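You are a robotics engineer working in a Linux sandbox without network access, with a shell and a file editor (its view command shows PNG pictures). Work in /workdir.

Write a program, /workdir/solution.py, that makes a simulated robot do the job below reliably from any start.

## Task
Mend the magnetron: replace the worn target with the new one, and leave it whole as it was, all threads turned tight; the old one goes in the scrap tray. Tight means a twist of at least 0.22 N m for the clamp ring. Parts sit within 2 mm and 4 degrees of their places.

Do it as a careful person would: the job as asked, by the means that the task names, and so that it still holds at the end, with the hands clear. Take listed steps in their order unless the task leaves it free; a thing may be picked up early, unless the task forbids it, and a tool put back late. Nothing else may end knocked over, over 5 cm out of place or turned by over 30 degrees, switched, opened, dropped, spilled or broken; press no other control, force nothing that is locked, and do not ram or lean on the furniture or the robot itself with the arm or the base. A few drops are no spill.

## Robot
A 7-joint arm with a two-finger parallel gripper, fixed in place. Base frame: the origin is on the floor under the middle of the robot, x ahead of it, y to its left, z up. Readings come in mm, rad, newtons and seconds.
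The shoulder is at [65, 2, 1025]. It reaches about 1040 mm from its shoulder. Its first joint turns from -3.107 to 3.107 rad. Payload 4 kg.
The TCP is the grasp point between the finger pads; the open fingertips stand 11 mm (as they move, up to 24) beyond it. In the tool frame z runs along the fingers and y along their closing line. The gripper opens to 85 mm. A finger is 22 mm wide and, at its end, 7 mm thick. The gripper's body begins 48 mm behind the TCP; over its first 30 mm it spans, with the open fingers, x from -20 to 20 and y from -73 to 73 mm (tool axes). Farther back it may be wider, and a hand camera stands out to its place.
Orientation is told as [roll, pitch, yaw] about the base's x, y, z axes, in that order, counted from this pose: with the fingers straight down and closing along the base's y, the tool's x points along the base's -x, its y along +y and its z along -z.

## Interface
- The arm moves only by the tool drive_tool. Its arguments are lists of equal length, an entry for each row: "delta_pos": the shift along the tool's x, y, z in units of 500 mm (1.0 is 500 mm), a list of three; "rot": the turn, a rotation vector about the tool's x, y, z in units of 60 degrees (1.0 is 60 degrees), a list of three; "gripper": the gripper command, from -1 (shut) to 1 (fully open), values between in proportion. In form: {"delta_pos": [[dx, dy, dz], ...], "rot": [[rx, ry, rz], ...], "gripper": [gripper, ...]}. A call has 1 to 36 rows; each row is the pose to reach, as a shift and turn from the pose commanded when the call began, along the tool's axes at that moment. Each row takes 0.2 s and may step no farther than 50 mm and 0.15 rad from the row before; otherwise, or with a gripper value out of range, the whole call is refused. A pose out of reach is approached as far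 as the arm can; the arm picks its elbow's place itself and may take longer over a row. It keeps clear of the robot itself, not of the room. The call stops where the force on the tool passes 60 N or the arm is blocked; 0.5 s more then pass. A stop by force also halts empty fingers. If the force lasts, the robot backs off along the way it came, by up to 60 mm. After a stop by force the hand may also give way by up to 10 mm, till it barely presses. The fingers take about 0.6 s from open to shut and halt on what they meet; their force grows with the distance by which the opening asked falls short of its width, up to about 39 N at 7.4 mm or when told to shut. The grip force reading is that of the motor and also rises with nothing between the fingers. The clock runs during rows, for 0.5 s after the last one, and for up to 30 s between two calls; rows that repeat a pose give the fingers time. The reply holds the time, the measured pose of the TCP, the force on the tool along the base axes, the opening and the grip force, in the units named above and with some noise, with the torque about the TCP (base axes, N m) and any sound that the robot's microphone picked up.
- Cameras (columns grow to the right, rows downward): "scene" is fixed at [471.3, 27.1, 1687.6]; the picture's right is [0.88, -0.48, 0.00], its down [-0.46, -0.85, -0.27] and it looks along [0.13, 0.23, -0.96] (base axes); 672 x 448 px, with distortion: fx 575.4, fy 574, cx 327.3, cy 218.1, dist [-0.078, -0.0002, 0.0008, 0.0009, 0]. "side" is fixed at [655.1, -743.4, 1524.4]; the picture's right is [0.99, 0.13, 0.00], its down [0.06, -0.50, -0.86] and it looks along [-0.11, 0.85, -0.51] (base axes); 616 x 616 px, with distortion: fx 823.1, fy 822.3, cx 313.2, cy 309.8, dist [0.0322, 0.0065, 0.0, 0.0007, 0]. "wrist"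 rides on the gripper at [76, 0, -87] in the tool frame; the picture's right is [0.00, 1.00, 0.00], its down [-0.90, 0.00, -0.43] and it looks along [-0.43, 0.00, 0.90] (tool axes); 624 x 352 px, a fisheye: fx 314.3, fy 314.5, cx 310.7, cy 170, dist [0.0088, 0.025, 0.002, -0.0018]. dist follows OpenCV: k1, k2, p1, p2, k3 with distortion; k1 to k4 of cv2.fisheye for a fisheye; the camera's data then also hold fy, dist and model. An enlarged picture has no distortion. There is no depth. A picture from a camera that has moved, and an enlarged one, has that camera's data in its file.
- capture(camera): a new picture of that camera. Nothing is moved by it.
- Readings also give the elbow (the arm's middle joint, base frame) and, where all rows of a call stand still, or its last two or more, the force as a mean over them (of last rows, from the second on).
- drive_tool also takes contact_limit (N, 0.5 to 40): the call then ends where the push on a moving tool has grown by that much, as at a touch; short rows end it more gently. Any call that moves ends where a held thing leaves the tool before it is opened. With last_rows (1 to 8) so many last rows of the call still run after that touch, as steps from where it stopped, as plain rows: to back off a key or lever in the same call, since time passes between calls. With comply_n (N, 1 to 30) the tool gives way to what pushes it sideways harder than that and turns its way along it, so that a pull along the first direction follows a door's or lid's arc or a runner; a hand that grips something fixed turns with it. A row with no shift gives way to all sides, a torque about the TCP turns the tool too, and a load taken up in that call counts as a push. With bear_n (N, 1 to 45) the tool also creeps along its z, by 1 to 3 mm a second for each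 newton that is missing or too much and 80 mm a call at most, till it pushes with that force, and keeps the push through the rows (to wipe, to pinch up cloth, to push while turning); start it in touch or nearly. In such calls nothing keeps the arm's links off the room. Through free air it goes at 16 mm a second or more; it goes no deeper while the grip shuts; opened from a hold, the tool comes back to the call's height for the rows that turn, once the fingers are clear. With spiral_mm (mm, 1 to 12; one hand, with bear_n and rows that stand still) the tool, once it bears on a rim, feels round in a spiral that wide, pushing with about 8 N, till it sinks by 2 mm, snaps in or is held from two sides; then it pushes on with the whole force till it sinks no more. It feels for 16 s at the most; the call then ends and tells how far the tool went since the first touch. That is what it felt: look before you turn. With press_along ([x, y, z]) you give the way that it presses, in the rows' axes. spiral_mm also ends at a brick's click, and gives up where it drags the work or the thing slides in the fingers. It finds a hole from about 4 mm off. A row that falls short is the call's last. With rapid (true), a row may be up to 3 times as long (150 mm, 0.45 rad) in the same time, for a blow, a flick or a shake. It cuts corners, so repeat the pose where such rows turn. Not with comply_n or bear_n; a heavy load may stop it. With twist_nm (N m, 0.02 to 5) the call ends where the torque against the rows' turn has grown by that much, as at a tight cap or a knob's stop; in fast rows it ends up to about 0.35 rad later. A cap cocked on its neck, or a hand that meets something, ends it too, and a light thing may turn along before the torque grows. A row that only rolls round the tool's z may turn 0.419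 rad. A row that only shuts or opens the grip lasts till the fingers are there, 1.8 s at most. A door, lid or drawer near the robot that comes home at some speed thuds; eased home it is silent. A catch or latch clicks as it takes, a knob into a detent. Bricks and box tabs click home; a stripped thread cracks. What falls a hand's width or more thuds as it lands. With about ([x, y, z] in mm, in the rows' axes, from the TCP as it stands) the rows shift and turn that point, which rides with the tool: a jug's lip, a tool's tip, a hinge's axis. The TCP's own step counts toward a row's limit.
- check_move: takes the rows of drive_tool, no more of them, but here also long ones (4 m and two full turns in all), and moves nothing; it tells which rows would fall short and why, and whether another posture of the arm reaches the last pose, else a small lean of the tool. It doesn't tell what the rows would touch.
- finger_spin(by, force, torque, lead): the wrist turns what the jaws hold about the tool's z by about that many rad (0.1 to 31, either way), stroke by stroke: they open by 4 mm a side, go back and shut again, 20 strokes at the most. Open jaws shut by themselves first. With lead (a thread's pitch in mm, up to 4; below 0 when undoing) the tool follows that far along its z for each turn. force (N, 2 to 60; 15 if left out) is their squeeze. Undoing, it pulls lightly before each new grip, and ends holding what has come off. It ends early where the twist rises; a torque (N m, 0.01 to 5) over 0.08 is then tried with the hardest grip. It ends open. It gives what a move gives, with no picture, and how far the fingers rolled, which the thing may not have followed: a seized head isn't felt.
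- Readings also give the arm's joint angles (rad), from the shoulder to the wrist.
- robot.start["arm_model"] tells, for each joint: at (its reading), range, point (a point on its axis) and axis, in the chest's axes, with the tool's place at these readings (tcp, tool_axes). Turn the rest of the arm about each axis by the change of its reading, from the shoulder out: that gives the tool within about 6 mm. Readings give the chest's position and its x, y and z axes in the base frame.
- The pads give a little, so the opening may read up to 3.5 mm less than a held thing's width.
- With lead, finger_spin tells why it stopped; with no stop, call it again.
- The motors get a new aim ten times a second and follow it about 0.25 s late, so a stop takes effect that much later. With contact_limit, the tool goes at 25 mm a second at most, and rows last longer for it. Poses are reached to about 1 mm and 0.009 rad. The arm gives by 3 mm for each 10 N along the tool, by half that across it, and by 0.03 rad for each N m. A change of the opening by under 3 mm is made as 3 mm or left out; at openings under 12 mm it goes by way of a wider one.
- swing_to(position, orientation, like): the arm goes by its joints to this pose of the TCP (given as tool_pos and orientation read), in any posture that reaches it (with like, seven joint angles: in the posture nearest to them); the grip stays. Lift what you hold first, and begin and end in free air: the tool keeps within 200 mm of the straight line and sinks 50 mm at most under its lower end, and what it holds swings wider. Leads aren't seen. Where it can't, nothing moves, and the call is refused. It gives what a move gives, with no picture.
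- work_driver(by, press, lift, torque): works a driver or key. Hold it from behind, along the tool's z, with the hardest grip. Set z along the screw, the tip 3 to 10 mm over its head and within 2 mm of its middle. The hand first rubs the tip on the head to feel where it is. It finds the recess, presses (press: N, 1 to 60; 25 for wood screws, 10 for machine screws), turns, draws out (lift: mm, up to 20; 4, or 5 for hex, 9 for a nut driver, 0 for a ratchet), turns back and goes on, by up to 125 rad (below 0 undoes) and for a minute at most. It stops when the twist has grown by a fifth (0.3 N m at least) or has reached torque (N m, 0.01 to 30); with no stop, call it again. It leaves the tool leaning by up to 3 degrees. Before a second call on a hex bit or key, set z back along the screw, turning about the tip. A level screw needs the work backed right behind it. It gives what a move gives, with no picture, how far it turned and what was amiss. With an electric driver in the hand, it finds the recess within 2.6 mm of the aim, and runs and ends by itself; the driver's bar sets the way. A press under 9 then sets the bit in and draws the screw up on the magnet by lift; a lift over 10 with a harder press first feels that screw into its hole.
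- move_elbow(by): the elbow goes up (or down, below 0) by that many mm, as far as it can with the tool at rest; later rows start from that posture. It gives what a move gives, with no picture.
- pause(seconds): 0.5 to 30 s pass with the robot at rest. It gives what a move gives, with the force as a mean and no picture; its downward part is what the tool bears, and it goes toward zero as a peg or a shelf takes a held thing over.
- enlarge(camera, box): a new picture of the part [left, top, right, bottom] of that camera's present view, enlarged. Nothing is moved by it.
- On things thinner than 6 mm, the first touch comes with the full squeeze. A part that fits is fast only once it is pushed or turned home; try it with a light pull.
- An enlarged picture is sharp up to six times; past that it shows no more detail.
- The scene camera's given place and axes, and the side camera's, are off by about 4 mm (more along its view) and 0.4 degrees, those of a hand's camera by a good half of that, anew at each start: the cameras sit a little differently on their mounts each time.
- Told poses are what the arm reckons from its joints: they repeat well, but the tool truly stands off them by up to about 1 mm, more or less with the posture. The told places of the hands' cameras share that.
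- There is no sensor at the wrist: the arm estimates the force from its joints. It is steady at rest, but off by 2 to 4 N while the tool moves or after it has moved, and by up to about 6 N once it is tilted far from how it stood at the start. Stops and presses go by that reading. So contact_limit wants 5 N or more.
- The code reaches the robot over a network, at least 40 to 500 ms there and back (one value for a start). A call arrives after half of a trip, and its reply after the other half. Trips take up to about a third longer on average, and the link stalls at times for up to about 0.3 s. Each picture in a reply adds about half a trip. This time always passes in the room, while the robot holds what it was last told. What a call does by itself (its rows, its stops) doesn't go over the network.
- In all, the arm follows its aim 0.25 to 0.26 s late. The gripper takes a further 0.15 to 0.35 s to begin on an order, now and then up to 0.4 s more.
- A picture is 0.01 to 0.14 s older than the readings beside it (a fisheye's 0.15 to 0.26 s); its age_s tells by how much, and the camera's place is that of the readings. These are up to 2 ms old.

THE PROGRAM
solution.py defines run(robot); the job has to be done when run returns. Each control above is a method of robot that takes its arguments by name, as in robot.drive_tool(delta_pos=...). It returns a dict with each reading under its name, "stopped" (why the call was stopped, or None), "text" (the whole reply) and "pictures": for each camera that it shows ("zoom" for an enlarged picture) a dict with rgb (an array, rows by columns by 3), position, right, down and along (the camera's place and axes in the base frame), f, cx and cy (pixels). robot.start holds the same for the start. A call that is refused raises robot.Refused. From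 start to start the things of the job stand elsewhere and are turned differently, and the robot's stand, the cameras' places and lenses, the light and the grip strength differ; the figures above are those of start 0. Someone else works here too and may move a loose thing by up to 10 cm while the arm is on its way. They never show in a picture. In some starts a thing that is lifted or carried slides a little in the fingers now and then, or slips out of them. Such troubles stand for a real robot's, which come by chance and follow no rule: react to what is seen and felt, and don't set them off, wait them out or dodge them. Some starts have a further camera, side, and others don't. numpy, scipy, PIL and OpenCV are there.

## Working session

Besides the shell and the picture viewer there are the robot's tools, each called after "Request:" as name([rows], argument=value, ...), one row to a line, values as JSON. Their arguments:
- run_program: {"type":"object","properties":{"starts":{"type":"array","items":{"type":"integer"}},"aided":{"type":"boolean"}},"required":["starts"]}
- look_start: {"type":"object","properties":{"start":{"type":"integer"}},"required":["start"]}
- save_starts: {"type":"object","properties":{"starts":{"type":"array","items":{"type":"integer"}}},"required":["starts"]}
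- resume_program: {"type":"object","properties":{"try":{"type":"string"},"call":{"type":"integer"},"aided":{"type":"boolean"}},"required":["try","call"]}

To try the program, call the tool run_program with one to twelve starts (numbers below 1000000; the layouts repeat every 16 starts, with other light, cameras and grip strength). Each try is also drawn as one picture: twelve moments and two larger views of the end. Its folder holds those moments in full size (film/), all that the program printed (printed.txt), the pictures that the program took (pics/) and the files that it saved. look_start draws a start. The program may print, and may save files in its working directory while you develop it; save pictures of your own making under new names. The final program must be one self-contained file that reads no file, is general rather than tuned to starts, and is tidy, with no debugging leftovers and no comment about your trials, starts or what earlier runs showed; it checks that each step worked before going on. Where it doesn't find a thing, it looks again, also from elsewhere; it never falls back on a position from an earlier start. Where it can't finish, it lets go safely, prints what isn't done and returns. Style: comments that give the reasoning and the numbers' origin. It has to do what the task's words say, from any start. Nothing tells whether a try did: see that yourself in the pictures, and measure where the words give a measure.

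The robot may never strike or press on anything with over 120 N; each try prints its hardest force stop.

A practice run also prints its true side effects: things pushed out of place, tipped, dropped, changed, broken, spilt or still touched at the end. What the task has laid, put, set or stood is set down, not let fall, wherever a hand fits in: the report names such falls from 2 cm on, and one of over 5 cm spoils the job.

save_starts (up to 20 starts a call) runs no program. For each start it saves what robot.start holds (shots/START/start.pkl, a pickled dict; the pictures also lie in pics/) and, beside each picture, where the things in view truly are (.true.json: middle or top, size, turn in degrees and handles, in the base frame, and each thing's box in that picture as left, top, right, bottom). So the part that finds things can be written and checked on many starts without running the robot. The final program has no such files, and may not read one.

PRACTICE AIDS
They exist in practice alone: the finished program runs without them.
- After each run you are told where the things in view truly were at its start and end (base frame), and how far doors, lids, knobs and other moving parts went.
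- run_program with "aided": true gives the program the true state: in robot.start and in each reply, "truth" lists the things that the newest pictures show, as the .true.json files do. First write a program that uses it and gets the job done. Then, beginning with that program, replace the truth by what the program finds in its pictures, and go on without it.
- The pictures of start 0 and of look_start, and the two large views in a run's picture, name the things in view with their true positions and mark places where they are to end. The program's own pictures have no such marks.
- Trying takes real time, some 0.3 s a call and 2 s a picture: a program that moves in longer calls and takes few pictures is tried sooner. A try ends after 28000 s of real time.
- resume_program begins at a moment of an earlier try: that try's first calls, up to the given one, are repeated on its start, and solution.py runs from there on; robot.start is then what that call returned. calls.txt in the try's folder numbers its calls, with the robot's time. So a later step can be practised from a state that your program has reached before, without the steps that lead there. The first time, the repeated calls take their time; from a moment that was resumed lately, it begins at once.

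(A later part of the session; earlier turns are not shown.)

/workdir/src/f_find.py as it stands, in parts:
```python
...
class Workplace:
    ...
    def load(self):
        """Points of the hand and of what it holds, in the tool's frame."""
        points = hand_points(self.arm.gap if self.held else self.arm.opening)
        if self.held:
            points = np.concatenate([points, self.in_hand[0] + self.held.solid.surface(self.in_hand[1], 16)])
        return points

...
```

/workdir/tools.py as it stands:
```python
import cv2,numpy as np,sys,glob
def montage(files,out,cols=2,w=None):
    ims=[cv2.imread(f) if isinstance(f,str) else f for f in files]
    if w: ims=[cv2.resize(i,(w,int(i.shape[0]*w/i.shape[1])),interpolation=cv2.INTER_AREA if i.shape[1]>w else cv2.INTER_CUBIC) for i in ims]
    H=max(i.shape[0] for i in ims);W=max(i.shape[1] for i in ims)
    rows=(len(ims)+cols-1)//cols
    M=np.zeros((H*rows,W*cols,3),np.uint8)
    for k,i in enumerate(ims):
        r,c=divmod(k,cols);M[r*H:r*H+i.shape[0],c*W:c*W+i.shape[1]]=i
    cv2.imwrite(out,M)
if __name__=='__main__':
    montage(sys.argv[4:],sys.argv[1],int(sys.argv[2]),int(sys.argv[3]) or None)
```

```bash
cd /workdir && cat src/g_job.py
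```

```text
# ---------------------------------------------------------------------------------------------
# Taking and setting down
# ---------------------------------------------------------------------------------------------

SPINS = [turn(UP * a) for a in np.radians(np.arange(0, 360, 15))]
SPARE = 13      # the fingers open so much wider than a part


def pitched(pitch):
    """The tool's axes, leant about its closing line so that the camera goes up."""
    return turn([0, pitch, 0]) @ DOWN


def straight_grips(part):
    """Grips from above, in the part's frame (closing along y): cost, the TCP, the tool's axes, the width and the
    tilt at which the part can be set down. The fingers' lowest corner keeps its height however they lean."""
    for pitch in np.radians([0, 8, -8, 16, -16, 24, -24, 32, -32]):
        axes = pitched(pitch)
        tips = UP * (part.tips + 11 * abs(np.sin(pitch)))
        yield 25 * abs(pitch), tips - axes[:, 2] * fingertip(part.width), axes, part.width, 0.0


def turning_grips(part):
    """Grips on the widest wall from any side, for a part that lies. The hand can only lean so far, so the part is
    set down at the least tilt that leaves the hand clear of the bench, and falls on its foot; or else on its side."""
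    solid = part.solid
    wall = solid.section[solid.section[:, 0] > solid.radius - 0.6, 1]
    line, width = UP * np.linspace(wall.min(), wall.max(), 21)[:, None], 2 * solid.radius
    tip, hand = fingertip(width), np.concatenate([hand_points(width), hand_points(width + SPARE)])
    tilts = [sign * t for t in [*np.arange(0, part.topples - 0.08, np.pi / 36), np.pi / 2] for sign in (1, -1)]
    for pitch, at, aside, depth in itertools.product(np.radians(np.arange(-175, 181, 5)), line[4:20:6], (0, 8, -8), (2, 5, 12)):
        axes = pitched(pitch)
        pos = at - axes @ [aside, 0, tip - depth]
        on_pad = (line - pos) @ axes
        hold = np.ptp(wall) * np.mean((abs(on_pad[:, 0]) < 10.5) & (on_pad[:, 2] < tip - 0.5) & (on_pad[:, 2] > tip - 35))
        if hold > min(0.6 * np.ptp(wall), 12):
            points = (pos + hand @ axes.T)[:, ::2]
            tilt = next((t for t in tilts if abs(pitch + t) < 1.1
                         and (points @ [-np.sin(t), np.cos(t)]).min() > solid.lowest(np.array([np.sin(t), 0, np.cos(t)])) + 1.5), None)
            if tilt is not None:
                yield 25 * abs(tilt) + 15 * (1 - hold / np.ptp(wall)) + 20 * (abs(tilt) > part.topples), pos, axes, width, tilt


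class Handling(Workplace):

    def ranked(self, poses, gaps, lifted=None):
        """Poses (cost, TCP, axes, ...) that leave the hand 2 mm of room, with the best first; 9 mm are better, and so
        are little lean and little roll."""
        tight, roomy = self.clearance(2, lifted), self.clearance(9, lifted)
        hands, kept = {}, []
        for cost, pos, axes, *more in poses:
            lean = angle(axes[:, 2], -UP)
            if lean < 1.1 and self.arm.reaches(pos, axes):
                key = gaps(*more)
                if key not in hands:
                    hands[key] = np.concatenate([hand_points(gap) for gap in key])
                points = pos + hands[key] @ axes.T
                if tight.lack(points) < -0.8:
                    last = (self.arm.bearing(pos) - np.arctan2(-axes[0, 1], axes[1, 1])) % (2 * np.pi) - np.pi
                    cost += 14 * lean + min(max(roomy.lack(points), 0), 12) + 0.5 * abs(last + self.arm.joints[6])
                    kept.append((cost + 20 * max(abs(last) - 2.3, 0), pos, axes, *more))
        return [entry[1:] for entry in sorted(kept, key=lambda entry: entry[0])]

    def grip_poses(self, part, grips):
        frame = turn(swing_between(UP, part.axis)) if part.axis[2] > -0.99 else np.column_stack([*across(part.axis), part.axis])
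        # On a tilted part, two of the spins lay the closing line level.
        level = frame.T @ unit(np.cross(UP, part.axis) + 1e-6)
        frame = frame @ turn(UP * np.arctan2(-level[0], level[1]))
        poses = [(cost, part.foot + spin @ pos, spin @ axes, width, tilt) for cost, pos, axes, width, tilt in grips
                 for spin in (frame @ s for s in SPINS) if spin[2] @ axes[:, 2] < -0.45]
        return self.ranked(poses, lambda width, tilt: (width, width + SPARE), part)

    def reach_round(self, part):
        """Puts the open fingers round a part; gives the width there, and the tilt to set it down at, or None if the
        grip is one to fit it with."""
        arm, clearance = self.arm, self.clearance()
        poses = self.grip_poses(part, straight_grips(part))
        straight = any(self.route(*pose[:2], clearance) for pose in poses[:60])
        pos, axes, width, tilt = self.travel(poses if straight else self.grip_poses(part, turning_grips(part)), clearance)
        arm.fingers(width + SPARE)
        # The way in runs along the pads, and begins with the fingers 12 mm over the part.
        way = unit(UP - axes[:, 1] * axes[2, 1])
        top = (part.foot + part.solid.surface(part.axis))[:, 2].max()
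        start = pos + way * (top + 12 - (pos + hand_points(width + SPARE) @ axes.T)[:, 2].min()) / way[2]
        arm.line([*start[:2], max(start[2], arm.aim[0][2])])
        self.lower(start)
        arm.settle(start, axes)
        # A last look, in case it has been moved meanwhile. One view tells depth and tilt less well than two did.
        seen, seated = part.foot, self.on_seat(part, part.play)
        if not self.pin_down(part, [(part.foot, part.axis)], [self.cameras.close(part.middle, 50)], 1.5,
                             np.diag([0, 0, 300, 1e5, 1e5, 1e5])) or np.linalg.norm(part.foot - seen) > 3:
            raise Trouble(f"the {part.name} isn't where it was")
        if seated:
            part.foot = seen
        pos = pos + part.foot - seen
        self.lower(pos + way)
        arm.settle(pos, axes)
        return width, None if straight else tilt

    def take_hold(self, part, width):
        arm = self.arm
        foot, axis = arm.axes.T @ (part.foot - arm.pos), arm.axes.T @ part.axis
        arm.grip(width)
        self.held, self.in_hand = part, (foot * [1, 0, 1], unit(axis * [1, 0, 1]))      # the pads centre it

    def pull_out(self, by=14):
        """Slowly, for the push fits; the arm gives by 3 mm for each 10 N."""
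        self.arm.line(self.arm.aim[0] + UP * by, step=3)

    def held_pose(self):
        return self.arm.pos + self.arm.axes @ self.in_hand[0], self.arm.axes @ self.in_hand[1]

    def look_in_hand(self):
        """The part may have slid or swung between the pads."""
        arm, part = self.arm, self.held
        foot, axis = self.held_pose()
        view = self.cameras.close(foot + axis * part.solid.height / 2 - 5 * UP, 52)
        best = fit(part.solid, foot, axis, [view], 1.5)
        if best[2] < 0.58 or np.linalg.norm(best[0] - foot) > 2:
            middle, (x, y, z) = foot + axis * part.solid.height / 2, arm.axes.T
            places = np.array([middle + a * x + b * z for a in range(-10, 11) for b in range(-6, 22)])
            axes = [turn(y * swing) @ axis for swing in np.arange(-0.6, 0.61, 0.1)]
            guesses = search(part.solid, [view], [(a, places - a * part.solid.height / 2) for a in axes], count=3)
            best = max([best] + [fit(part.solid, *guess, [view], 1.5) for guess in guesses], key=lambda result: result[2])
        if best[2] > SURE:
            self.in_hand = arm.axes.T @ (best[0] - arm.pos), arm.axes.T @ best[1]

    def let_go(self):
        """Opens the fingers and takes them straight out, along the pads."""
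        arm, part = self.arm, self.held
        part.foot, part.axis = self.held_pose()
        self.held = None
        arm.fingers(arm.gap + SPARE)
        way = unit(UP - arm.axes[:, 1] * arm.axes[2, 1])
        arm.line(arm.aim[0] + way * (part.solid.height + 15))

    def carry(self, middle, floor, tilts, keep_yaw=False):
        """Takes the held part over a spot, to go down there till its lowest point is at the floor's height. tilts are
        pairs of a cost and a tilt about the closing line."""
        arm, part = self.arm, self.held
        foot, axis = self.in_hand
        poses, pitch = [], np.arctan2(-axis[0], -axis[2])
        for (cost, tilt), spin in itertools.product(tilts, SPINS):
            axes = spin @ pitched(pitch + tilt)
            axes = turn(swing_between(axes @ axis, spin @ [np.sin(tilt), 0, np.cos(tilt)])) @ axes
            up = axes @ axis
            poses.append((cost, np.array([*(middle - up * part.solid.height / 2)[:2], floor - part.solid.lowest(up)]) - axes @ foot, axes))
        # The fingers come down to within a mm of the post, which the map is too coarse to tell.
        poses = [(cost, pos + UP * 3, axes) for cost, pos, axes in poses]
        pos, axes = self.travel(self.ranked(poses, lambda: (arm.gap, arm.gap + SPARE)), self.clearance())
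        return pos - UP * 3, axes

    def set_down(self, find_spot, tilts):
        """find_spot gives the point to set the held part on. It is asked again after a look from over that point."""
        arm, spot = self.arm, find_spot(None)
        for _ in range(4):
            pos, _ = self.carry(spot, spot[2], tilts)
            self.bench.update([self.wide_with_load()], self.known())
            spot, before = find_spot(spot), spot
            if np.linalg.norm(spot - before) < 8:
                break
        self.look_in_hand()
        foot, axis = self.held_pose()
        drop = foot[2] + self.held.solid.lowest(axis) - spot[2]
        touch = arm.aim[0] - UP * drop
        if drop > 45:
            arm.line(touch + UP * 30, step=15)
        if not arm.feel(touch - UP * 8):
            raise Trouble("I feel nothing under it")
        self.let_go()

    def wide_with_load(self):
        view, (foot, axis) = self.cameras.wide(), self.held_pose()
        for wall in self.held.solid.wall_points(axis):
            view.outline(foot + 1.1 * wall, view.hidden)
        return view

    def free_spot(self, chosen=None):
        """Bare wood near the magnetron. The open fingers need 50 mm from a part's middle, their links 25 mm more."""
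        bench, out = self.bench, np.linalg.norm((self.bench.grid - self.arm.shoulder)[..., :2], axis=-1)
        heights = bench.heights(self.known())
        room = ndimage.distance_transform_edt(heights < self.base[2] + 4) * CELL
        for part in self.parts:
            if part.foot is not None and part is not self.held:
                room = np.minimum(room, np.linalg.norm((bench.grid - part.middle)[..., :2], axis=-1) - 45)
        if chosen is not None and room[bench.cells(chosen)] > 45:
            return chosen
        cost = np.where((out > 300) & (out < 660) & (room > 36), bench.out + 4 * np.maximum(62 - room, 0), np.inf)
        if np.isinf(cost.min()):
            raise Trouble("I see no room on the bench")
        return bench.grid[np.unravel_index(cost.argmin(), cost.shape)]

    def tray_spot(self, chosen=None):
        if self.bench.tray is None:
            raise Trouble("the scrap tray isn't where it was")
        return self.bench.tray[0]


# ---------------------------------------------------------------------------------------------
# The job
# ---------------------------------------------------------------------------------------------

PITCH = 1 / (2 * np.pi)     # of the ring's thread, in mm for each rad; it is on by three turns
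QUARTER = STROKE / 2
GOES = 8                    # at each step


class Repair(Handling):

    def persist(self, part, go):
        """Looks for the part and has a go at it, till that says that the step is done."""
        for _ in range(GOES):
            try:
                self.locate(part)
                if go(part):
                    return
            except Trouble as trouble:
                print(f"{part.name}: {trouble}")
                self.recover(trouble)
        raise Stuck(f"the {part.name} isn't where it should be")

    def recover(self, trouble):
        """Empties the hand and takes it clear."""
        arm, part = self.arm, self.held
        if part and not isinstance(trouble, Slipped):
            try:
                return self.set_down(self.free_spot, [(0, 0.0), (30, 0.3), (30, -0.3), (60, np.pi / 2), (60, -np.pi / 2), (60, np.pi)])
            except Slipped:
                pass
            except Trouble:
                arm.feel(np.array([*arm.aim[0][:2], self.base[2]]))
        if self.held:
            # It is likeliest to be right under the hand, once it has come to rest.
            self.held, part.put = None, False
            part.foot = np.array([*self.held_pose()[0][:2], self.base[2]])
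            if np.linalg.norm(part.foot - self.base) < 12:
                part.foot = self.seat(part)
            part.axis = UP
            arm.fingers(part.width + SPARE)
            arm.take(arm.robot.pause(seconds=2))
        elif arm.opening == 0:
            arm.fingers(arm.gap + SPARE)
        arm.line(arm.aim[0] + UP * np.clip(self.base[2] + LOOK_HEIGHT - arm.pos[2], 0, 40))

    def pick(self, part):
        """Says whether the part is now held so that it can be fitted. Else it has been stood up, to be taken anew."""
        width, tilt = self.reach_round(part)
        part.put = False
        self.take_hold(part, width)
        self.pull_out()
        if tilt is not None and part is not self.parts[3]:
            self.set_down(self.free_spot, [(0, tilt), (30, 0.9 * tilt), (40, 1.1 * tilt)])
            return False
        return True

    # -- Taking apart

    def park(self, part):
        if part.put and np.linalg.norm((part.foot - self.base)[:2]) > 80:
            return True
        if part is self.parts[2] and self.on_seat(part, part.play):
            self.unscrew(part)
        elif not self.pick(part):
            return False
        self.set_down(self.free_spot, [(0, 0.0)])
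        part.put = True
        return False

    def scrap(self, part):
        if self.bench.tray is None:
            self.find_tray()
        if part.put and self.bench.beyond_tray(part.middle) < -12 and part.middle[2] < self.base[2] + TRAY_RIM:
            return True
        self.pick(part)
        # Any way up will do, and the hand may lean to reach the tray.
        flat = 0 if self.held_pose()[1][2] > 0 else np.pi
        self.set_down(self.tray_spot, [(20 * abs(t), flat + t) for t in np.radians([0, 10, -10, 20, -20, 30, -30, 50, -50, 70, -70])])
        part.put = True
        return False

    def find_tray(self):
        self.stand_back()
        self.bench.find_tray([self.cameras.scene()], self.known())
        for yaw in (*SIDES, -np.pi, -0.7):
            if self.bench.tray is None:
                self.hover(self.base, yaw, 270)
                self.bench.update([self.cameras.wide()], self.known())
        self.tray_spot()

    def straddle(self, part, joint, gap, tips):
        """Puts the fingers, so far open and so far down the part, on the magnetron's axis."""
        arm = self.arm
        self.hover(self.base, joint_yaw(joint))
        arm.fingers(gap)
        pos = np.array([*self.base[:2], part.foot[2] + tips + fingertip(min(gap, part.width))])
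        axes = arm.aim[1]
        self.lower(pos + UP * 2)
        arm.settle(pos, axes)

    def unscrew(self, ring):
        """Turns the ring under a steady pull of about 10 N, which takes it off as the thread runs out."""
        arm = self.arm
        self.straddle(ring, -STROKE, ring.width + SPARE, ring.tips)
        for _ in range(7):      # three turns take four strokes
            self.take_hold(ring, ring.width)
            arm.line(arm.aim[0] + UP * 3.5)
            for _ in range(4):
                arm.roll(-QUARTER, 0.2, -QUARTER * PITCH, twist_nm=1.3)
                if arm.aim[0][2] - arm.pos[2] < 1.3:
                    ring.put = False
                    return self.pull_out()
            arm.line(arm.aim[0] - UP * 3.5)
            ring.foot, self.held = self.held_pose()[0], None
            arm.fingers(ring.width + SPARE)
            arm.roll_to(-STROKE)
        raise Trouble("it doesn't come off its thread")

    # -- Putting together

    def insert(self, part):
        arm, seat = self.arm, self.seat(part)
        self.carry(seat, seat[2], [(0, 0.0)])
        self.look_in_hand()
        foot, axis = self.in_hand
        axes = turn(swing_between(arm.aim[1] @ axis, UP)) @ arm.aim[1]
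        home = seat - axes @ foot
        arm.settle(np.array([*home[:2], arm.aim[0][2]]), axes)
        arm.feel(arm.aim[0] - UP * (arm.pos[2] - home[2] + 5), step=3)
        if arm.pos[2] - home[2] > part.play - 0.5:
            arm.bear(8, 10, spiral_mm=3)
        self.let_go()

    def press(self, part):
        """The fingertips bear on the part's top face. A push fit takes up to 45 N, more than a grip would hold."""
        arm, face = self.arm, part.solid.section[part.solid.section[:, 0] > part.solid.radius - 0.6, 1].max()
        gap = 2 * part.solid.radius - 19
        self.straddle(part, 0.0, gap, face + 6)
        arm.heard = ""
        if not arm.feel(arm.aim[0] - UP * 12):
            raise Trouble("I don't feel it")
        for force in (20, 45):
            if "snap" not in arm.heard:
                arm.bear(force, 10)
        arm.line(arm.aim[0] + UP * 20)
        return True

    def tighten(self, ring):
        arm, turned, drag = self.arm, 0.0, []
        self.straddle(ring, STROKE, ring.width + SPARE, ring.tips)
        for _ in range(7):
            arm.grip(ring.width)
            arm.line(arm.aim[0] - UP * 2)       # about 5 N, so that the thread takes
            while arm.joints[6] > 0.2 - STROKE:
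                before, by = arm.joints[6], min(QUARTER, arm.joints[6] + STROKE)
                stopped = arm.roll(by, 0.13, by * PITCH, twist_nm=0.38)
                turned += before - arm.joints[6]
                if not stopped:
                    drag.append(arm.readings["torque"][2])
                    continue
                # On its seat the twist grows by 0.07 N m for each degree; the fingers slip at about 1 N m.
                twists = []
                for _ in range(7):
                    arm.roll(0.035, 0.04)
                    twists.append(arm.readings["torque"][2] - np.median(drag or [0]))
                    if len(twists) > 2 and min(twists[-2:]) > 0.5:
                        print(f"{ring.name}: tight after {turned / (2 * np.pi):.1f} turns, at {twists[-1]:.2f} N m")
                        arm.fingers(ring.width + SPARE)
                        arm.line(arm.aim[0] + UP * 35)
                        return True
            arm.line(arm.aim[0] + UP * 2)
            arm.fingers(ring.width + SPARE)
            arm.roll_to(STROKE)
        arm.line(arm.aim[0] + UP * 35)
        return False

    def refit(self, part, fasten):
        if self.on_seat(part, 2) and (part.fast or fasten is None):
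            return True
        if fasten and self.on_seat(part, part.play) and not part.fast:
            part.fast = fasten(part)
            part.foot, part.axis = self.seat(part), UP
            return False
        if part is self.parts[2] and part.fast and self.on_seat(part, part.play):
            self.unscrew(part)
        elif not self.pick(part):
            return False
        part.fast = False
        self.insert(part)
        return False

    def steps(self):
        cover, shield, ring, worn, new = self.parts
        return [("find the magnetron", self.survey),
                ("find the new target", lambda: self.persist(new, bool)),
                ("take the dust cover off", lambda: self.persist(cover, self.park)),
                ("take the shield off", lambda: self.persist(shield, self.park)),
                ("unscrew the clamp ring", lambda: self.persist(ring, self.park)),
                ("put the worn target in the scrap tray", lambda: self.persist(worn, self.scrap)),
                ("fit the new target", lambda: self.persist(new, lambda part: self.refit(part, None))),
                ("screw the clamp ring tight", lambda: self.persist(ring, lambda part: self.refit(part, self.tighten))),
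                ("press the shield on", lambda: self.persist(shield, lambda part: self.refit(part, self.press))),
                ("press the dust cover on", lambda: self.persist(cover, lambda part: self.refit(part, self.press)))]


def joint_yaw(joint):
    """The yaw from the arm's bearing at which the last joint reads so."""
    return -np.pi - joint


def run(robot):
    repair = Repair(robot)
    steps = repair.steps()
    try:
        while steps:
            steps[0][1]()
            print("done:", steps.pop(0)[0])
    except (Stuck, Trouble, robot.Refused) as reason:
        print(f"I have to stop, as {reason}. Not done: " + "; ".join(name for name, _ in steps))
```

```bash
cd /workdir && cat dev/lib0.py dev/lib1.py dev/e8.py dev/vt.py; ls runs; cat shots/0/*.true.json | head -c 3000; ls shots/0
```

```text
import numpy as np, cv2, pickle
from scipy.spatial.transform import Rotation as Rot
R0=np.diag([-1.,1.,-1.])
def Rof(o): return Rot.from_euler('xyz',o).as_matrix()@R0
def Rdown(yaw): return Rof([0,0,yaw])
def gcmd(gap): return float(np.clip(gap/85*2-1,-1,1))
class Arm:
    def __init__(s,robot):
        s.r=robot; s.s=robot.start; s.g=gcmd(s.s['finger_gap']); s.n=0; s.log=[]; s.cams=dict(s.s.get('pictures',{}))
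    @property
    def p(s): return np.array(s.s['tool_pos'],float)
    @property
    def R(s): return Rof(s.s['orientation'])
    def take(s,r,tag=''):
        s.n+=1
        if 'tool_pos' in r: s.s=r
        print(s.n,tag,'t',r.get('clock'),'p',r.get('tool_pos'),'o',r.get('orientation'),'F',r.get('force'),'T',r.get('torque'),'gap',r.get('finger_gap'),r.get('finger_force'),'stop',r.get('stopped'),list(r.get('pictures',{})))
        return r
    def go(s,p=None,R=None,gap=None,step=40,rstep=0.14,hold=0,tag='go',**kw):
        p=s.p if p is None else np.array(p,float); R=s.R if R is None else R
        if gap is not None: s.g=gcmd(gap)
        while True:
            d=s.R.T@(p-s.p); w=Rot.from_matrix(s.R.T@R).as_rotvec()
            n=int(max(1,np.ceil(np.linalg.norm(d)/step),np.ceil(np.linalg.norm(w)/rstep)))
            m=min(n,36-hold)
            f=[(i+1)/n for i in range(m)]; f+= [f[-1]]*hold
            r=s.take(s.r.drive_tool(delta_pos=[list(d*a/500) for a in f],rot=[list(w*a/np.radians(60)) for a in f],gripper=[s.g]*len(f),**kw),tag)
            if m==n or r['stopped']: return r
    def grip(s,gap,n=1):
        s.g=gcmd(gap)
        return s.take(s.r.drive_tool(delta_pos=[[0,0,0]]*n,rot=[[0,0,0]]*n,gripper=[s.g]*n),'grip')
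    def cap(s,c):
        r=s.r.capture(camera=c); s.n+=1; return r['pictures'][c]
    def zoom_at(s,c,P,half):
        if c=='wrist' or c not in s.cams: s.cams[c]=s.cap(c)
        cam=s.cams[c]
        u=project(cam,np.array([P],float))[0]
        r=s.r.enlarge(camera=c,box=[int(u[0]-half),int(u[1]-half),int(u[0]+half),int(u[1]+half)]); s.n+=1
        return r
def project(cam,P):
    M=np.array([cam['right'],cam['down'],cam['along']]); q=(np.asarray(P,float)-cam['position'])@M.T
    x=q[...,0]/q[...,2]; y=q[...,1]/q[...,2]; k=cam.get('dist'); 
    if k is not None and cam.get('model')=='fisheye':
        r=np.hypot(q[...,0],q[...,1])+1e-12; t=np.arctan2(r,q[...,2]); td=t*(1+k[0]*t**2+k[1]*t**4+k[2]*t**6+k[3]*t**8)
        x=q[...,0]/r*td; y=q[...,1]/r*td
    elif k is not None:
        r2=x*x+y*y; g=1+k[0]*r2+k[1]*r2**2+k[4]*r2**3
        x,y=x*g+2*k[2]*x*y+k[3]*(r2+2*x*x),y*g+k[2]*(r2+2*y*y)+2*k[3]*x*y
    return np.stack([cam['f']*x+cam['cx'],cam.get('fy',cam['f'])*y+cam['cy']],-1)
def thing(r,name):
    for t in r.get('truth',[]):
        if t['name']==name: return t
def show(r):
    for t in r.get('truth',[]):
        if 'carton' not in t['name']: print('     ',t)
def brief(r,names=('clamp ring','worn target','new target')):
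    print('     ',[(t['name'],t['centre'],t['yaw'],t['tilt'],t['foot_top_z']) for t in r.get('truth',[]) if t['name'] in names])
def extra(r):
    print('     |',' | '.join(l for l in r['text'].split('\n') if not l.startswith(('clock','tool_pos','orientation','force:','torque:','finger_','elbow','chest'))))
class Arm2(Arm):
    def __init__(s,robot):
        super().__init__(robot); s.sync()
    def sync(s): s.cp=s.p; s.cR=s.R
    def take(s,r,tag=''):
        s.n+=1
        if 'tool_pos' in r: s.s=r
        print(s.n,tag,'t',r.get('clock'),r.get('tool_pos'),r.get('orientation'),'F',r.get('force'),'T',r.get('torque'),'g',r.get('finger_gap'),r.get('finger_force'),(r.get('stopped') or '')[:90], [l for l in r['text'].split('\n') if 'sound' in l or 'hear' in l] or '')
        return r
    def rows(s,poses,grips=None,tag='go',**kw):
        grips=grips or [s.g]*len(poses)
        r=s.take(s.r.drive_tool(delta_pos=[list(s.cR.T@(p-s.cp)/500) for p,R in poses],rot=[list(Rot.from_matrix(s.cR.T@R).as_rotvec()/np.radians(60)) for p,R in poses],gripper=grips,**kw),tag)
        if 'bear_n' in kw or 'comply_n' in kw: s.sync()
        elif r['stopped']:
            d=poses[-1][0]-s.cp; n=np.linalg.norm(d)
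            if n>0.1: s.cp=s.cp+d/n*((s.p-s.cp)@d/n)
            else: s.sync()
        else: s.cp,s.cR=poses[-1]
        return r
    def go(s,p=None,R=None,gap=None,step=40,rstep=0.14,hold=0,tag='go',**kw):
        p=s.cp if p is None else np.array(p,float); R=s.cR if R is None else R
        if gap is not None: s.g=gcmd(gap)
        while True:
            d=p-s.cp; w=Rot.from_matrix(s.cR.T@R).as_rotvec()
            n=int(max(1,np.ceil(np.linalg.norm(d)/step),np.ceil(np.linalg.norm(w)/rstep)))
            m=min(n,36-hold)
            f=[(i+1)/n for i in range(m)]; f+= [f[-1]]*hold
            r=s.rows([(s.cp+d*a,s.cR@Rot.from_rotvec(w*a).as_matrix()) for a in f],tag=tag,**kw)
            if m==n or r['stopped']: return r
    def roll(s,ang,dz=0,rstep=0.3,tag='roll',**kw):
        n=int(np.ceil(abs(ang)/rstep)); f=[(i+1)/n for i in range(n)]
        r=s.take(s.r.drive_tool(delta_pos=[[0,0,dz*a/500] for a in f],rot=[[0,0,ang*a/np.radians(60)] for a in f],gripper=[s.g]*n,**kw),tag)
        if r['stopped'] or 'bear_n' in kw or 'comply_n' in kw:
            s.cp=np.array([s.cp[0],s.cp[1],s.p[2]]); s.cR=Rdown(s.s['orientation'][2])
        else: s.cp=s.cp+s.cR[:,2]*dz; s.cR=s.cR@Rot.from_rotvec([0,0,ang]).as_matrix()
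        return r
    def err(s,p=None,R=None):
        p=s.cp if p is None else p; R=s.cR if R is None else R
        print('      err',np.round(s.p-p,1),np.round(Rot.from_matrix(s.R@R.T).as_rotvec(),3))

    def fine(s,p,R=None,**kw):
        r=s.go(p,R,**kw)
        for i in range(3):
            e=s.p-np.array(p)
            if np.abs(e).max()<0.45: break
            s.cp=s.cp+0.7*e; r=s.go(p,R,tag='fine')
        return r
def tip(g): return 11+np.sqrt(57.5**2-(37-(85-g)/2)**2)-44
SH=[]
def run(robot):
  try: job(robot)
  except Exception as e:
    import traceback; traceback.print_exc()
  finally:
    pickle.dump(SH,open('shots.pkl','wb')); print(' '*1600)
def job(robot):
    a=Arm2(robot); T={}
    def note(r,tag,c):
        cam=dict(r['pictures'][c]); cam['rgb']=cv2.imencode('.png',cam['rgb'])[1]
        tr=[t for t in r.get('truth',[]) if 'carton' not in t['name']]
        SH.append(dict(tag=tag,cam=cam,p=a.p,R=a.R,gap=a.s['finger_gap'],truth=tr))
        for t in tr:
            c0=np.array(t.get('centre',t.get('top')),float)
            if t['name']=='scrap tray': c0[2]=744
            if t['name'] in T and t['name']!=a.held and np.linalg.norm(T[t['name']][0]-c0)>4: print('## MOVED',tag,t['name'],T[t['name']][0],c0,t.get('tilt'))
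            T[t['name']]=(c0,t)
        return r['pictures'][c]
    a.held=None
    def cap(c,tag): return note(robot.capture(camera=c),tag,c)
    W=robot.start['pictures']['wrist']; M0=a.R.T@np.array([W['right'],W['down'],W['along']]).T; t0=a.R.T@(W['position']-a.p)
    def zoom(P,rad,tag):
        M=a.R@M0; cam=dict(W,position=a.p+a.R@t0,right=M[:,0],down=M[:,1],along=M[:,2])
        u=project(cam,np.array([P],float))[0]; h=rad/np.linalg.norm(P-cam['position'])*W['f']
        H,Wd=W['rgb'].shape[:2]
        note(robot.enlarge(camera='wrist',box=[int(max(0,u[0]-h)),int(max(0,u[1]-h)),int(min(Wd,u[0]+h)),int(min(H,u[1]+h))]),tag,'zoom')
    def hand(name,tag):
        zoom(a.p+a.R@[0,0,22],45,'hand '+name+' '+tag)
        t=T[name][1]; print('## HAND',name,tag,np.round(a.R.T@(T[name][0]-a.p),1),t['tilt'],a.s['finger_gap'])
    def yawof(xy,psi): return np.arctan2(xy[1],xy[0]-60)+psi
    def turn(psi,xy):
        want=np.pi+psi; a.roll(a.s['joint angles'][6]-want,rstep=0.4); a.go(R=Rdown(a.s['orientation'][2]))
    note(robot.start,'start scene','scene'); note(robot.start,'start wrist','wrist')
    x,y=T['shield'][0][:2]; my=np.radians(T['shield'][1]['yaw'])
    az=np.arctan2(y,x-60); yaw=az-np.pi/2; R=Rdown(yaw)
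    P=np.array([60+300*np.cos(az-0.9),300*np.sin(az-0.9),1080.])
    r=a.take(robot.swing_to(position=list(P),orientation=[0,0,yaw-0.9],like=[az-0.9,0.3,0,1.5,0,1.3,np.pi/2]),'swing'); a.cp=P; a.cR=Rdown(yaw-0.9)
    cap('scene','park'); cap('wrist','park')
    a.go([x,y,1050],R); cap('scene','above'); cap('wrist','above')
    a.go([x,y,910])
    for k,psi in enumerate([-0.6,-2.2,-3.8,-5.4]):
        turn(psi,(x,y)); zoom(np.array([x,y,820]),55,'cal'); cap('wrist','cal')
    turn(-np.pi/2,(x,y))
    Rm=Rot.from_euler('z',my).as_matrix()[:2,:2]
    obst=[T['new target'][0][:2],T['scrap tray'][0][:2]]; spots={}
    for n in ('dust cover','shield','clamp ring'):
        C=[np.array([x,y])+Rm@v for v in ([-115,-80],[0,-120],[115,-85],[-130,-10],[-200,-70],[190,-75],[-60,-125],[60,-125])]
        spots[n]=max(C,key=lambda c:min(min(np.linalg.norm(c-o) for o in obst),110)); obst.append(spots[n])
    def bail(m): raise RuntimeError(m)
    def carry(name,p,R=None):
        r=a.go(p,R)
        if r['stopped'] or a.s['finger_gap']<10:
            cap('scene','drop'); cap('wrist','drop'); a.take(robot.pause(seconds=3)); cap('scene','drop'); print('## DROP',name,T[name][1]); bail('drop')
    def put(name,xy,zc,gap):
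        carry(name,[*xy,a.cp[2]],Rdown(yawof(xy,-np.pi/2))); hand(name,'over'); cap('wrist','over spot'); carry(name,[*xy,zc+8]); hand(name,'low'); a.go([*xy,zc-5],step=3,contact_limit=6); a.grip(gap); a.go([*xy,900]); cap('wrist','put'); a.held=None
    def lift(name,z):
        a.grip(0); a.held=name; carry(name,a.cp+[0,0,8]); carry(name,[*a.cp[:2],z]); hand(name,'lifted')
    def fetch(name,gap,dz,z,yw=None):
        for i in range(3):
            c=T[name][0]; a.go([*c[:2],900],Rdown(yawof(c,-np.pi/2) if yw is None else yw),gap=gap); cap('wrist','find '+name)
            c=T[name][0]; a.go([*c[:2],max(c[2]+75,850 if yw is not None else 0)]); zoom(c,45,'near '+name)
            if np.linalg.norm(T[name][0]-c)<3: break
        a.fine([*c[:2],c[2]+dz+25]); a.go([*c[:2],c[2]+dz],step=10); lift(name,z)
    def seat(name,zc,gap):
        carry(name,[x,y,a.cp[2]],R); hand(name,'over')
        t=T[name][0]; o=t[:2]-a.p[:2]; o=o if np.abs(o).max()>1.2 else 0*o
        a.fine([x-o[0],y-o[1],zc]); a.go([x-o[0],y-o[1],zc-70],step=3,contact_limit=7); hand(name,'seated')
    a.go([x,y,890],R,gap=40); a.fine([x,y,864.5]); lift('dust cover',885); put('dust cover',spots['dust cover'],774.5,40)
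    a.go([x,y,900],R,gap=75); a.go([x,y,880]); zoom(np.array([x,y,825]),45,'top shield'); a.fine([x,y,835]); lift('shield',895); put('shield',spots['shield'],795,75)
    a.go([x,y,900],R,gap=62); a.go([x,y,880]); zoom(np.array([x,y,820]),45,'top ring'); a.roll(a.s['joint angles'][6]+2.6,rstep=0.4); a.fine([x,y,828.5])
    tot=0; a.held='clamp ring'
    for i in range(6):
        a.grip(0); z0=a.p[2]; a.go([a.cp[0],a.cp[1],z0+3.5]); free=False
        for k in range(4):
            z1=a.p[2]; r=a.roll(-1.3,dz=-0.207,rstep=0.2,twist_nm=0.9); tot+=1.3
            if a.p[2]-z1>1.5: free=True; break
            if r['stopped']: break
        if free: break
        a.go(a.cp-[0,0,3.5]); a.grip(62); a.roll(a.s['joint angles'][6]+2.6,rstep=0.4)
    print('## UNDO',tot,free)
    carry('clamp ring',a.cp+[0,0,20]); carry('clamp ring',[x,y,880]); turn(-np.pi/2,(x,y)); hand('clamp ring','lifted'); put('clamp ring',spots['clamp ring'],764,62)
    a.go([x,y,900],R,gap=55); a.go([x,y,875]); zoom(np.array([x,y,820]),45,'top worn'); a.fine([x,y,817.5+tip(38)]); lift('worn target',870)
    cap('scene','tray'); put('worn target',T['scrap tray'][0][:2],775.3,55)
    c=T['new target'][0]; d=Rm.T@(c[:2]-[x,y]); out=np.array([np.sign(d[0]),0]) if abs(d[0])>abs(d[1]) else np.array([0,np.sign(d[1])]); out=Rm@out
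    yw=np.arctan2(-out[1],-out[0]) if np.linalg.norm(d)<110 else my+np.pi/2
    psi=(yw-yawof(c,0))%(2*np.pi)-2*np.pi; psi=np.clip(psi,-5.9,-0.4); a.go([*c[:2],900]); turn(psi,c)
    fetch('new target',52,0.5+tip(38)+(2 if T['new target'][1]['tilt'] else 0),870,a.s['orientation'][2]); turn(-np.pi/2,c)
    seat('new target',850,55); a.grip(55); a.go([x,y,875]); zoom(np.array([x,y,820]),45,'top new'); a.held=None; print('## TARGET',T['new target'][1]); a.go([x,y,900])
    fetch('clamp ring',62,13,875); carry('clamp ring',[x,y,875],R); turn(-0.5,(x,y)); R1=R; R=a.cR; seat('clamp ring',856,62); R=R1
    for i in range(6):
        a.go(a.cp-[0,0,2])
        for k in range(4):
            r=a.roll(1.3,dz=0.207,rstep=0.13,twist_nm=0.4)
            if r['stopped']: break
        if r['stopped']: break
        a.go(a.cp+[0,0,2]); a.grip(62); a.roll(a.s['joint angles'][6]-2.6,rstep=0.4); a.grip(0)
    print('## TIGHT',i,k,[a.roll(0.03)['torque'][2] for k in range(5)]); a.grip(62); a.go([x,y,880]); turn(-np.pi/2,(x,y)); zoom(np.array([x,y,820]),45,'top ring new'); a.held=None; print('## RING',T['clamp ring'][1]); a.go([x,y,900])
    fetch('shield',75,27.5,895); seat('shield',888,75); a.grip(75); a.go([x,y,880]); zoom(np.array([x,y,825]),45,'top shield new'); a.held=None; print('## SHIELD',T['shield'][1]); a.go([x,y,900])
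    fetch('dust cover',40,22.5,890); seat('dust cover',876,40); a.grip(40); a.go([x,y,910]); zoom(np.array([x,y,825]),45,'top cover'); print('## COVER',T['dust cover'][1])
import numpy as np, cv2, pickle, sys, glob, time, json
sys.path.insert(0,'/workdir')
from tools import montage
for f in sorted(glob.glob('/workdir/src/[a-z]_*.py')): exec(compile(open(f).read(),f,'exec'))
np.set_printoptions(precision=2,suppress=True,linewidth=200)
def load(run):
    S=pickle.load(open(run+'/shots.pkl','rb'))
    for s in S: s['cam']['rgb']=cv2.imdecode(s['cam']['rgb'],1)
    return S
def tr(s,name):
    for t in s['truth']:
        if t['name']==name: return t
def overlay(view,solid,foot,axis,img=None,col=(0,255,0),sp=1.5):
    img=view.rgb[:,:,::-1].copy() if img is None else img
    p,t=solid.edges(np.array(axis,float),view.eye-foot,sp); uv=view.project(foot+p)
    for u in uv[view.sees(uv)]: cv2.circle(img,(int(u[0]*16),int(u[1]*16)),14,col,-1,cv2.LINE_AA,4)
    return img
EXACT={0:(523.26,268.70),1:(523.26,339.41),2:(452.55,410.12),3:(417.19,445.48),5:(523.26,480.83),10:(560,-30),14:(452.55,339.41)}
002_start0
003_start0
004_start0
005_start0
006_start0
007_start0
008_start0
009_start0
010_start0
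011_start0
012_start1
012_start10
012_start14
012_start2
012_start3
012_start5
013_start0
014_start16
015_start0
pics
start.pklcat: 'shots/0/*.true.json': No such file or directory
```

View /workdir/start0/pics/000_scene.png

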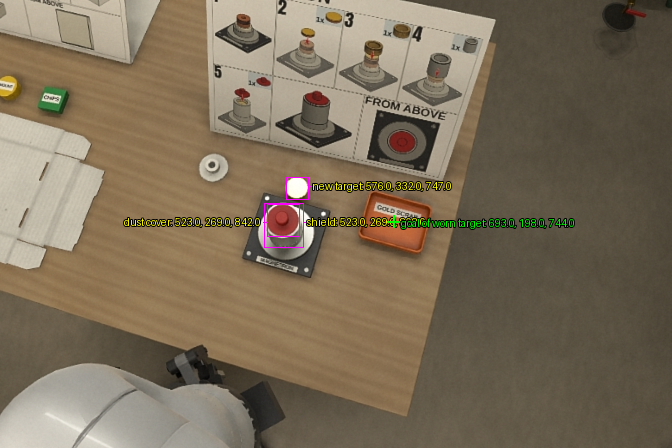

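```bash
cd /workdir && ls shots/0/pics; python3 -c "
import pickle,json
s=pickle.load(open('shots/0/start.pkl','rb'))
for k,v in s.items():
    if k!='pictures': print(k,repr(v)[:700])
print(json.dumps(json.load(open('shots/0/pics/000_scene.true.json')))[:2500])
"; grep -h -i "hear\|sound" runs/*/printed.txt | cut -c1-330 | head -8; ls runs/013_start0 runs/012_start1; head -5 runs/012_start1/calls.txt; cat runs/015_start0/printed.txt | cut -c1-600 | head -40
```

```text
000_scene.json
000_scene.png
000_scene.true.json
000_side.json
000_side.png
000_side.true.json
000_wrist.json
000_wrist.png
000_wrist.true.json
stopped None
text 'clock: 0.0\ntool_pos: [374.8, 34.3, 1124.6]\norientation: [0.0, 0.0, 0.002]\nforce: [0.1, -0.1, 0.0]\ntorque: [0.0, 0.02, 0.0]\nfinger_gap: 85.2\nfinger_force: 0.1\njoint angles: [1.861, -0.368, 1.309, 1.628, 0.356, 1.611, 2.587]\nelbow: [111.0, -137.0, 1420.0]\nchest position: [0.1, 0.0, 1024.7]\nchest axes: [[1.0, 0.0004, 0.0], [-0.0004, 1.0, 0.0], [0.0, 0.0, 1.0]]'
clock 0.0
tool_pos [374.8, 34.3, 1124.6]
orientation [0.0, 0.0, 0.002]
force [0.1, -0.1, 0.0]
torque [0.0, 0.02, 0.0]
finger_gap 85.2
finger_force 0.1
joint angles [1.861, -0.368, 1.309, 1.628, 0.356, 1.611, 2.587]
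elbow [111.0, -137.0, 1420.0]
chest position [0.1, 0.0, 1024.7]
chest axes [[1.0, 0.0004, 0.0], [-0.0004, 1.0, 0.0], [0.0, 0.0, 1.0]]
arm_model {'at': [1.86122, -0.36826, 1.30847, 1.62874, 0.3557, 1.61059, 2.58605], 'range': [[-3.05433, 3.05433], [-2.19911, 2.19911], [-3.05433, 3.05433], [0.03491, 2.53073], [-3.05433, 3.05433], [-2.04204, 2.04204], [-3.05433, 3.05433]], 'point': [[60.0, 0.0, -128.4], [65.1, 1.5, 0.0], [93.0, -69.2, 196.3], [111.4, -136.7, 394.8], [285.1, -21.7, 405.1], [374.9, 34.3, 409.3], [374.7, 34.4, 241.8]], 'axis': [[0.0, 0.0, 1.0], [-0.9581, -0.2864, 0.0], [-0.1031, 0.3449, -0.933], [-0.5066, 0.789, 0.3477], [-0.8486, -0.5276, -0.0392], [-0.528, 0.8492, -0.0004], [0.0003, 0.0006, 1.0]], 'slides': [False, False, False, False, False, False, False], 'tcp': [374.7, 34.3, 99.8], 'tool_axes': [[-1.0, -0.0007, 0.000
{"time_s": 0.0, "things": [{"name": "new target", "centre": [576.0, 332.0, 747.0], "size": [38.0, 38.0, 14.0], "yaw": 24.0, "tilt": 0, "foot_top_z": [740.0, 754.0], "box": [286, 177, 308, 199]}, {"name": "shield", "centre": [523.0, 269.0, 808.0], "size": [56.0, 56.0, 55.0], "yaw": -45.0, "tilt": 0, "foot_top_z": [780.0, 835.0], "box": [264, 203, 303, 247]}, {"name": "dust cover", "centre": [523.0, 269.0, 842.0], "size": [50.0, 50.0, 24.0], "yaw": -45.0, "tilt": 0, "foot_top_z": [830.0, 854.0], "box": [267, 204, 299, 236]}, {"name": "scrap tray", "top": [693.0, 198.0, 744.0], "size": [100.0, 76.0], "yaw": -45.0}]}
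5 go t 8.9 [523.3, 268.1, 875.4] [-0.002, 0.0, -1.046] F [3.4, -0.8, 1.1] T [0.16, 0.56, -0.12] g 19.5 39.0  ['heard: pop']
15 go t 22.6 [522.6, 268.3, 850.5] [0.0, 0.0, -1.045] F [0.0, -1.2, -3.0] T [0.19, 0.12, -0.09] g 56.8 38.9  ['heard: pop']
5 go t 8.9 [523.3, 268.1, 875.4] [-0.002, 0.0, -1.046] F [3.4, -0.8, 1.1] T [0.16, 0.56, -0.12] g 19.5 39.0  ['heard: pop']
14 grip t 22.9 [523.1, 269.0, 835.6] [-0.002, 0.002, -1.046] F [1.9, -1.7, -0.4] T [0.3, 0.43, 0.11] g 56.8 38.5  ['heard: pop']
18 go t 30.9 [522.7, 339.9, 871.2] [0.0, -0.004, -0.937] F [0.8, 1.9, -2.4] T [-0.3, -0.02, -0.15] g 19.7 41.7  ['heard: pop']
31 grip t 47.2 [523.1, 340.2, 834.5] [-0.005, 0.003, -0.937] F [-0.9, -1.2, 0.5] T [-0.04, 0.16, -0.04] g 56.9 41.6  ['heard: pop']
19 go t 36.1 [560.0, -30.1, 873.2] [0.0, 0.002, -1.632] F [-0.3, -0.2, -2.0] T [0.09, 0.05, -0.13] g 19.8 27.7  ['heard: pop']
33 go t 57.0 [560.1, -30.9, 842.3] [0.0, -0.002, -1.63] F [0.3, 0.8, -3.5] T [-0.13, 0.14, -0.02] g 56.3 27.6  ['heard: pop']
runs/012_start1:
calls.txt
film
film.png
pics
printed.txt
shots.pkl
solution.py

runs/013_start0:
calls.txt
film
film.png
pics
printed.txt
shots.pkl
solution.py
1 3.5 s swing_to
2 3.6 s capture
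3 3.7 s capture
4 7.0 s drive_tool
5 7.0 s capture
1  t 6.5 [400.0, 99.9, 899.9] [-0.002, 0.0, 0.132] F [3.0, -1.4, 1.9] T [0.33, 0.42, -0.03] g 85.2 0.1  
clock: 6.5
tool_pos: [400.0, 99.9, 899.9]
orientation: [-0.002, 0.0, 0.132]
force: [3.0, -1.4, 1.9]
torque: [0.33, 0.42, -0.03]
finger_gap: 85.2
finger_force: 0.1
joint angles: [-0.421, 0.489, -0.967, 2.002, 0.511, 0.915, 2.457]
elbow: [232.9, -86.0, 1399.0]
chest position: [0.1, 0.0, 1024.7]
chest axes: [[1.0, 0.0, 0.0], [0.0, 1.0, 0.0], [0.0, 0.0, 1.0]]
dict_keys(['stopped', 'text', 'clock', 'tool_pos', 'orientation', 'force', 'torque', 'finger_gap', 'finger_force', 'joint angles', 'elbow', 'chest position', 'chest axes', 'pictures'])
## [[0, 0, 0.1]] [[0, 0, 0]] {'stopped': None, 'text': 'every row is in reach', 'every row is in reach': ''}
## [[-1.2, 0, 0]] [[0, 0, 0]] {'stopped': None, 'text': 'would fall short: row 1 (row 1: joint 4, 7 at its end (1 is at the shoulder); short by 240.0 mm and 0.0 rad; no clear posture reaches the last pose from here)', 'would fall short': 'row 1 (row 1: joint 4, 7 at its end (1 is at the shoulder); short by 240.0 mm and 0.0 rad; no clear posture reaches the last pose from here)'}
## [[0, 0, 0]] [[0, 0, 2.9]] {'stopped': None, 'text': 'every row is in reach', 'every row is in reach': ''}
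## [[0, 0, 0]] [[0, 0, -2.9]] {'stopped': None, 'text': 'would fall short: row 1 (row 1: joint 6, 7 at its end (1 is at the shoulder); short by 1.0 mm and 1.536 rad; another posture of the arm reaches the last pose)', 'would fall short': 'row 1 (row 1: joint 6, 7 at its end (1 is at the shoulder); short by 1.0 mm and 1.536 rad; another posture of the arm reaches the last pose)'}
## [[0, 0, 0], [0, 0, 0]] [[0, 0, 2.9], [0, 0, 5.8]] {'stopped': None, 'text': 'every row is in reach', 'every row is in reach': ''}
## [[0, 0, 0]] [[0, -1.4, 0]] {'stopped': None, 'text': 'would fall short: row 1 (row 1: joint 4 at its end (1 is at the shoulder); short by 0.0 mm and 0.908 rad; no clear posture reaches the last pose from here; it does with the tool turned by [-0.052, 0.0, -0.524] rad about the base axes)', 'would fall short': 'row 1 (row 1: joint 4 at its end (1 is at the shoulder); short by 0.0 mm and 0.908 rad; no clear posture reaches the last pose from here; it does with the tool turned by [-0.052, 0.0, -0.524] rad about the base axes)'}
2 go t 8.0 [400.0, 99.9, 900.0] [-0.002, 0.0, 0.132] F [2.9, -1.5, 1.7] T [0.35, 0.42, -0.03] g 85.2 0.0  
3 grip t 8.8 [400.0, 99.9, 900.0] [-0.002, 0.0, 0.132] F [2.9, -1.4, 1.6] T [0.33, 0.4, -0.03] g 85.2 0.1  
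4 go t 12.1 [399.8, 100.5, 899.7] [0.0, -0.003, 1.639] F [0.8, -0.7, 1.4] T [0.23, 0.15, 0.11] g 85.2 0.0  
5 grip t 12.9 [399.5, 100.5, 899.8] [0.0, 0.0, 1.639] F [0.7, -0.2, 1.5] T [0.16, 0.13, 0.08] g 85.2 0.2  
6 go t 14.7 [399.5, 100.4, 899.9] [0.0, 0.0, 1.639] F [0.7, -0.1, 1.6] T [0.14, 0.12, 0.07] g 39.5 0.0  
7 grip t 15.5 [399.5, 100.4, 899.9] [0.0, 0.0, 1.639] F [0.8, -0.2, 1.6] T [0.17, 0.13, 0.07] g 39.5 0.1  
8 go t 20.5 [397.3, 100.5, 794.5] [0.0, 0.0, 1.63] F [1.4, -1.8, -0.2] T [0.33, 0.29, -0.04] g 39.5 0.1  
clock: 20.5
tool_pos: [397.3, 100.5, 794.5]
orientation: [0.0, 0.0, 1.63]
force: [1.4, -1.8, -0.2]
torque: [0.33, 0.29, -0.04]
finger_gap: 39.5
finger_force: 0.1
joint angles: [-0.398, 1.749, -2.016, 2.129, 1.487, 2.04, 3.06]
elbow: [437.0, -174.0, 955.9]
out of reach, approached as far as the arm can: row 6 (row 6: joint 6, 7 at its end (1 is at the shoulder); short by 11.0 mm and 0.0 rad)
joints allow a turn about the tool's z of: [6.283, 0.0]
chest position: [0.1, 0.0, 1024.7]
chest axes: [[1.0, 0.0, 0.0], [0.0, 1.0, 0.0], [0.0, 0.0, 1.0]]
9 go t 22.1 [395.5, 100.9, 948.9] [0.0, 0.0, 1.63] F [1.6, -1.0, 2.0] T [0.16, 0.39, 0.07] g 39.5 0.1  
```

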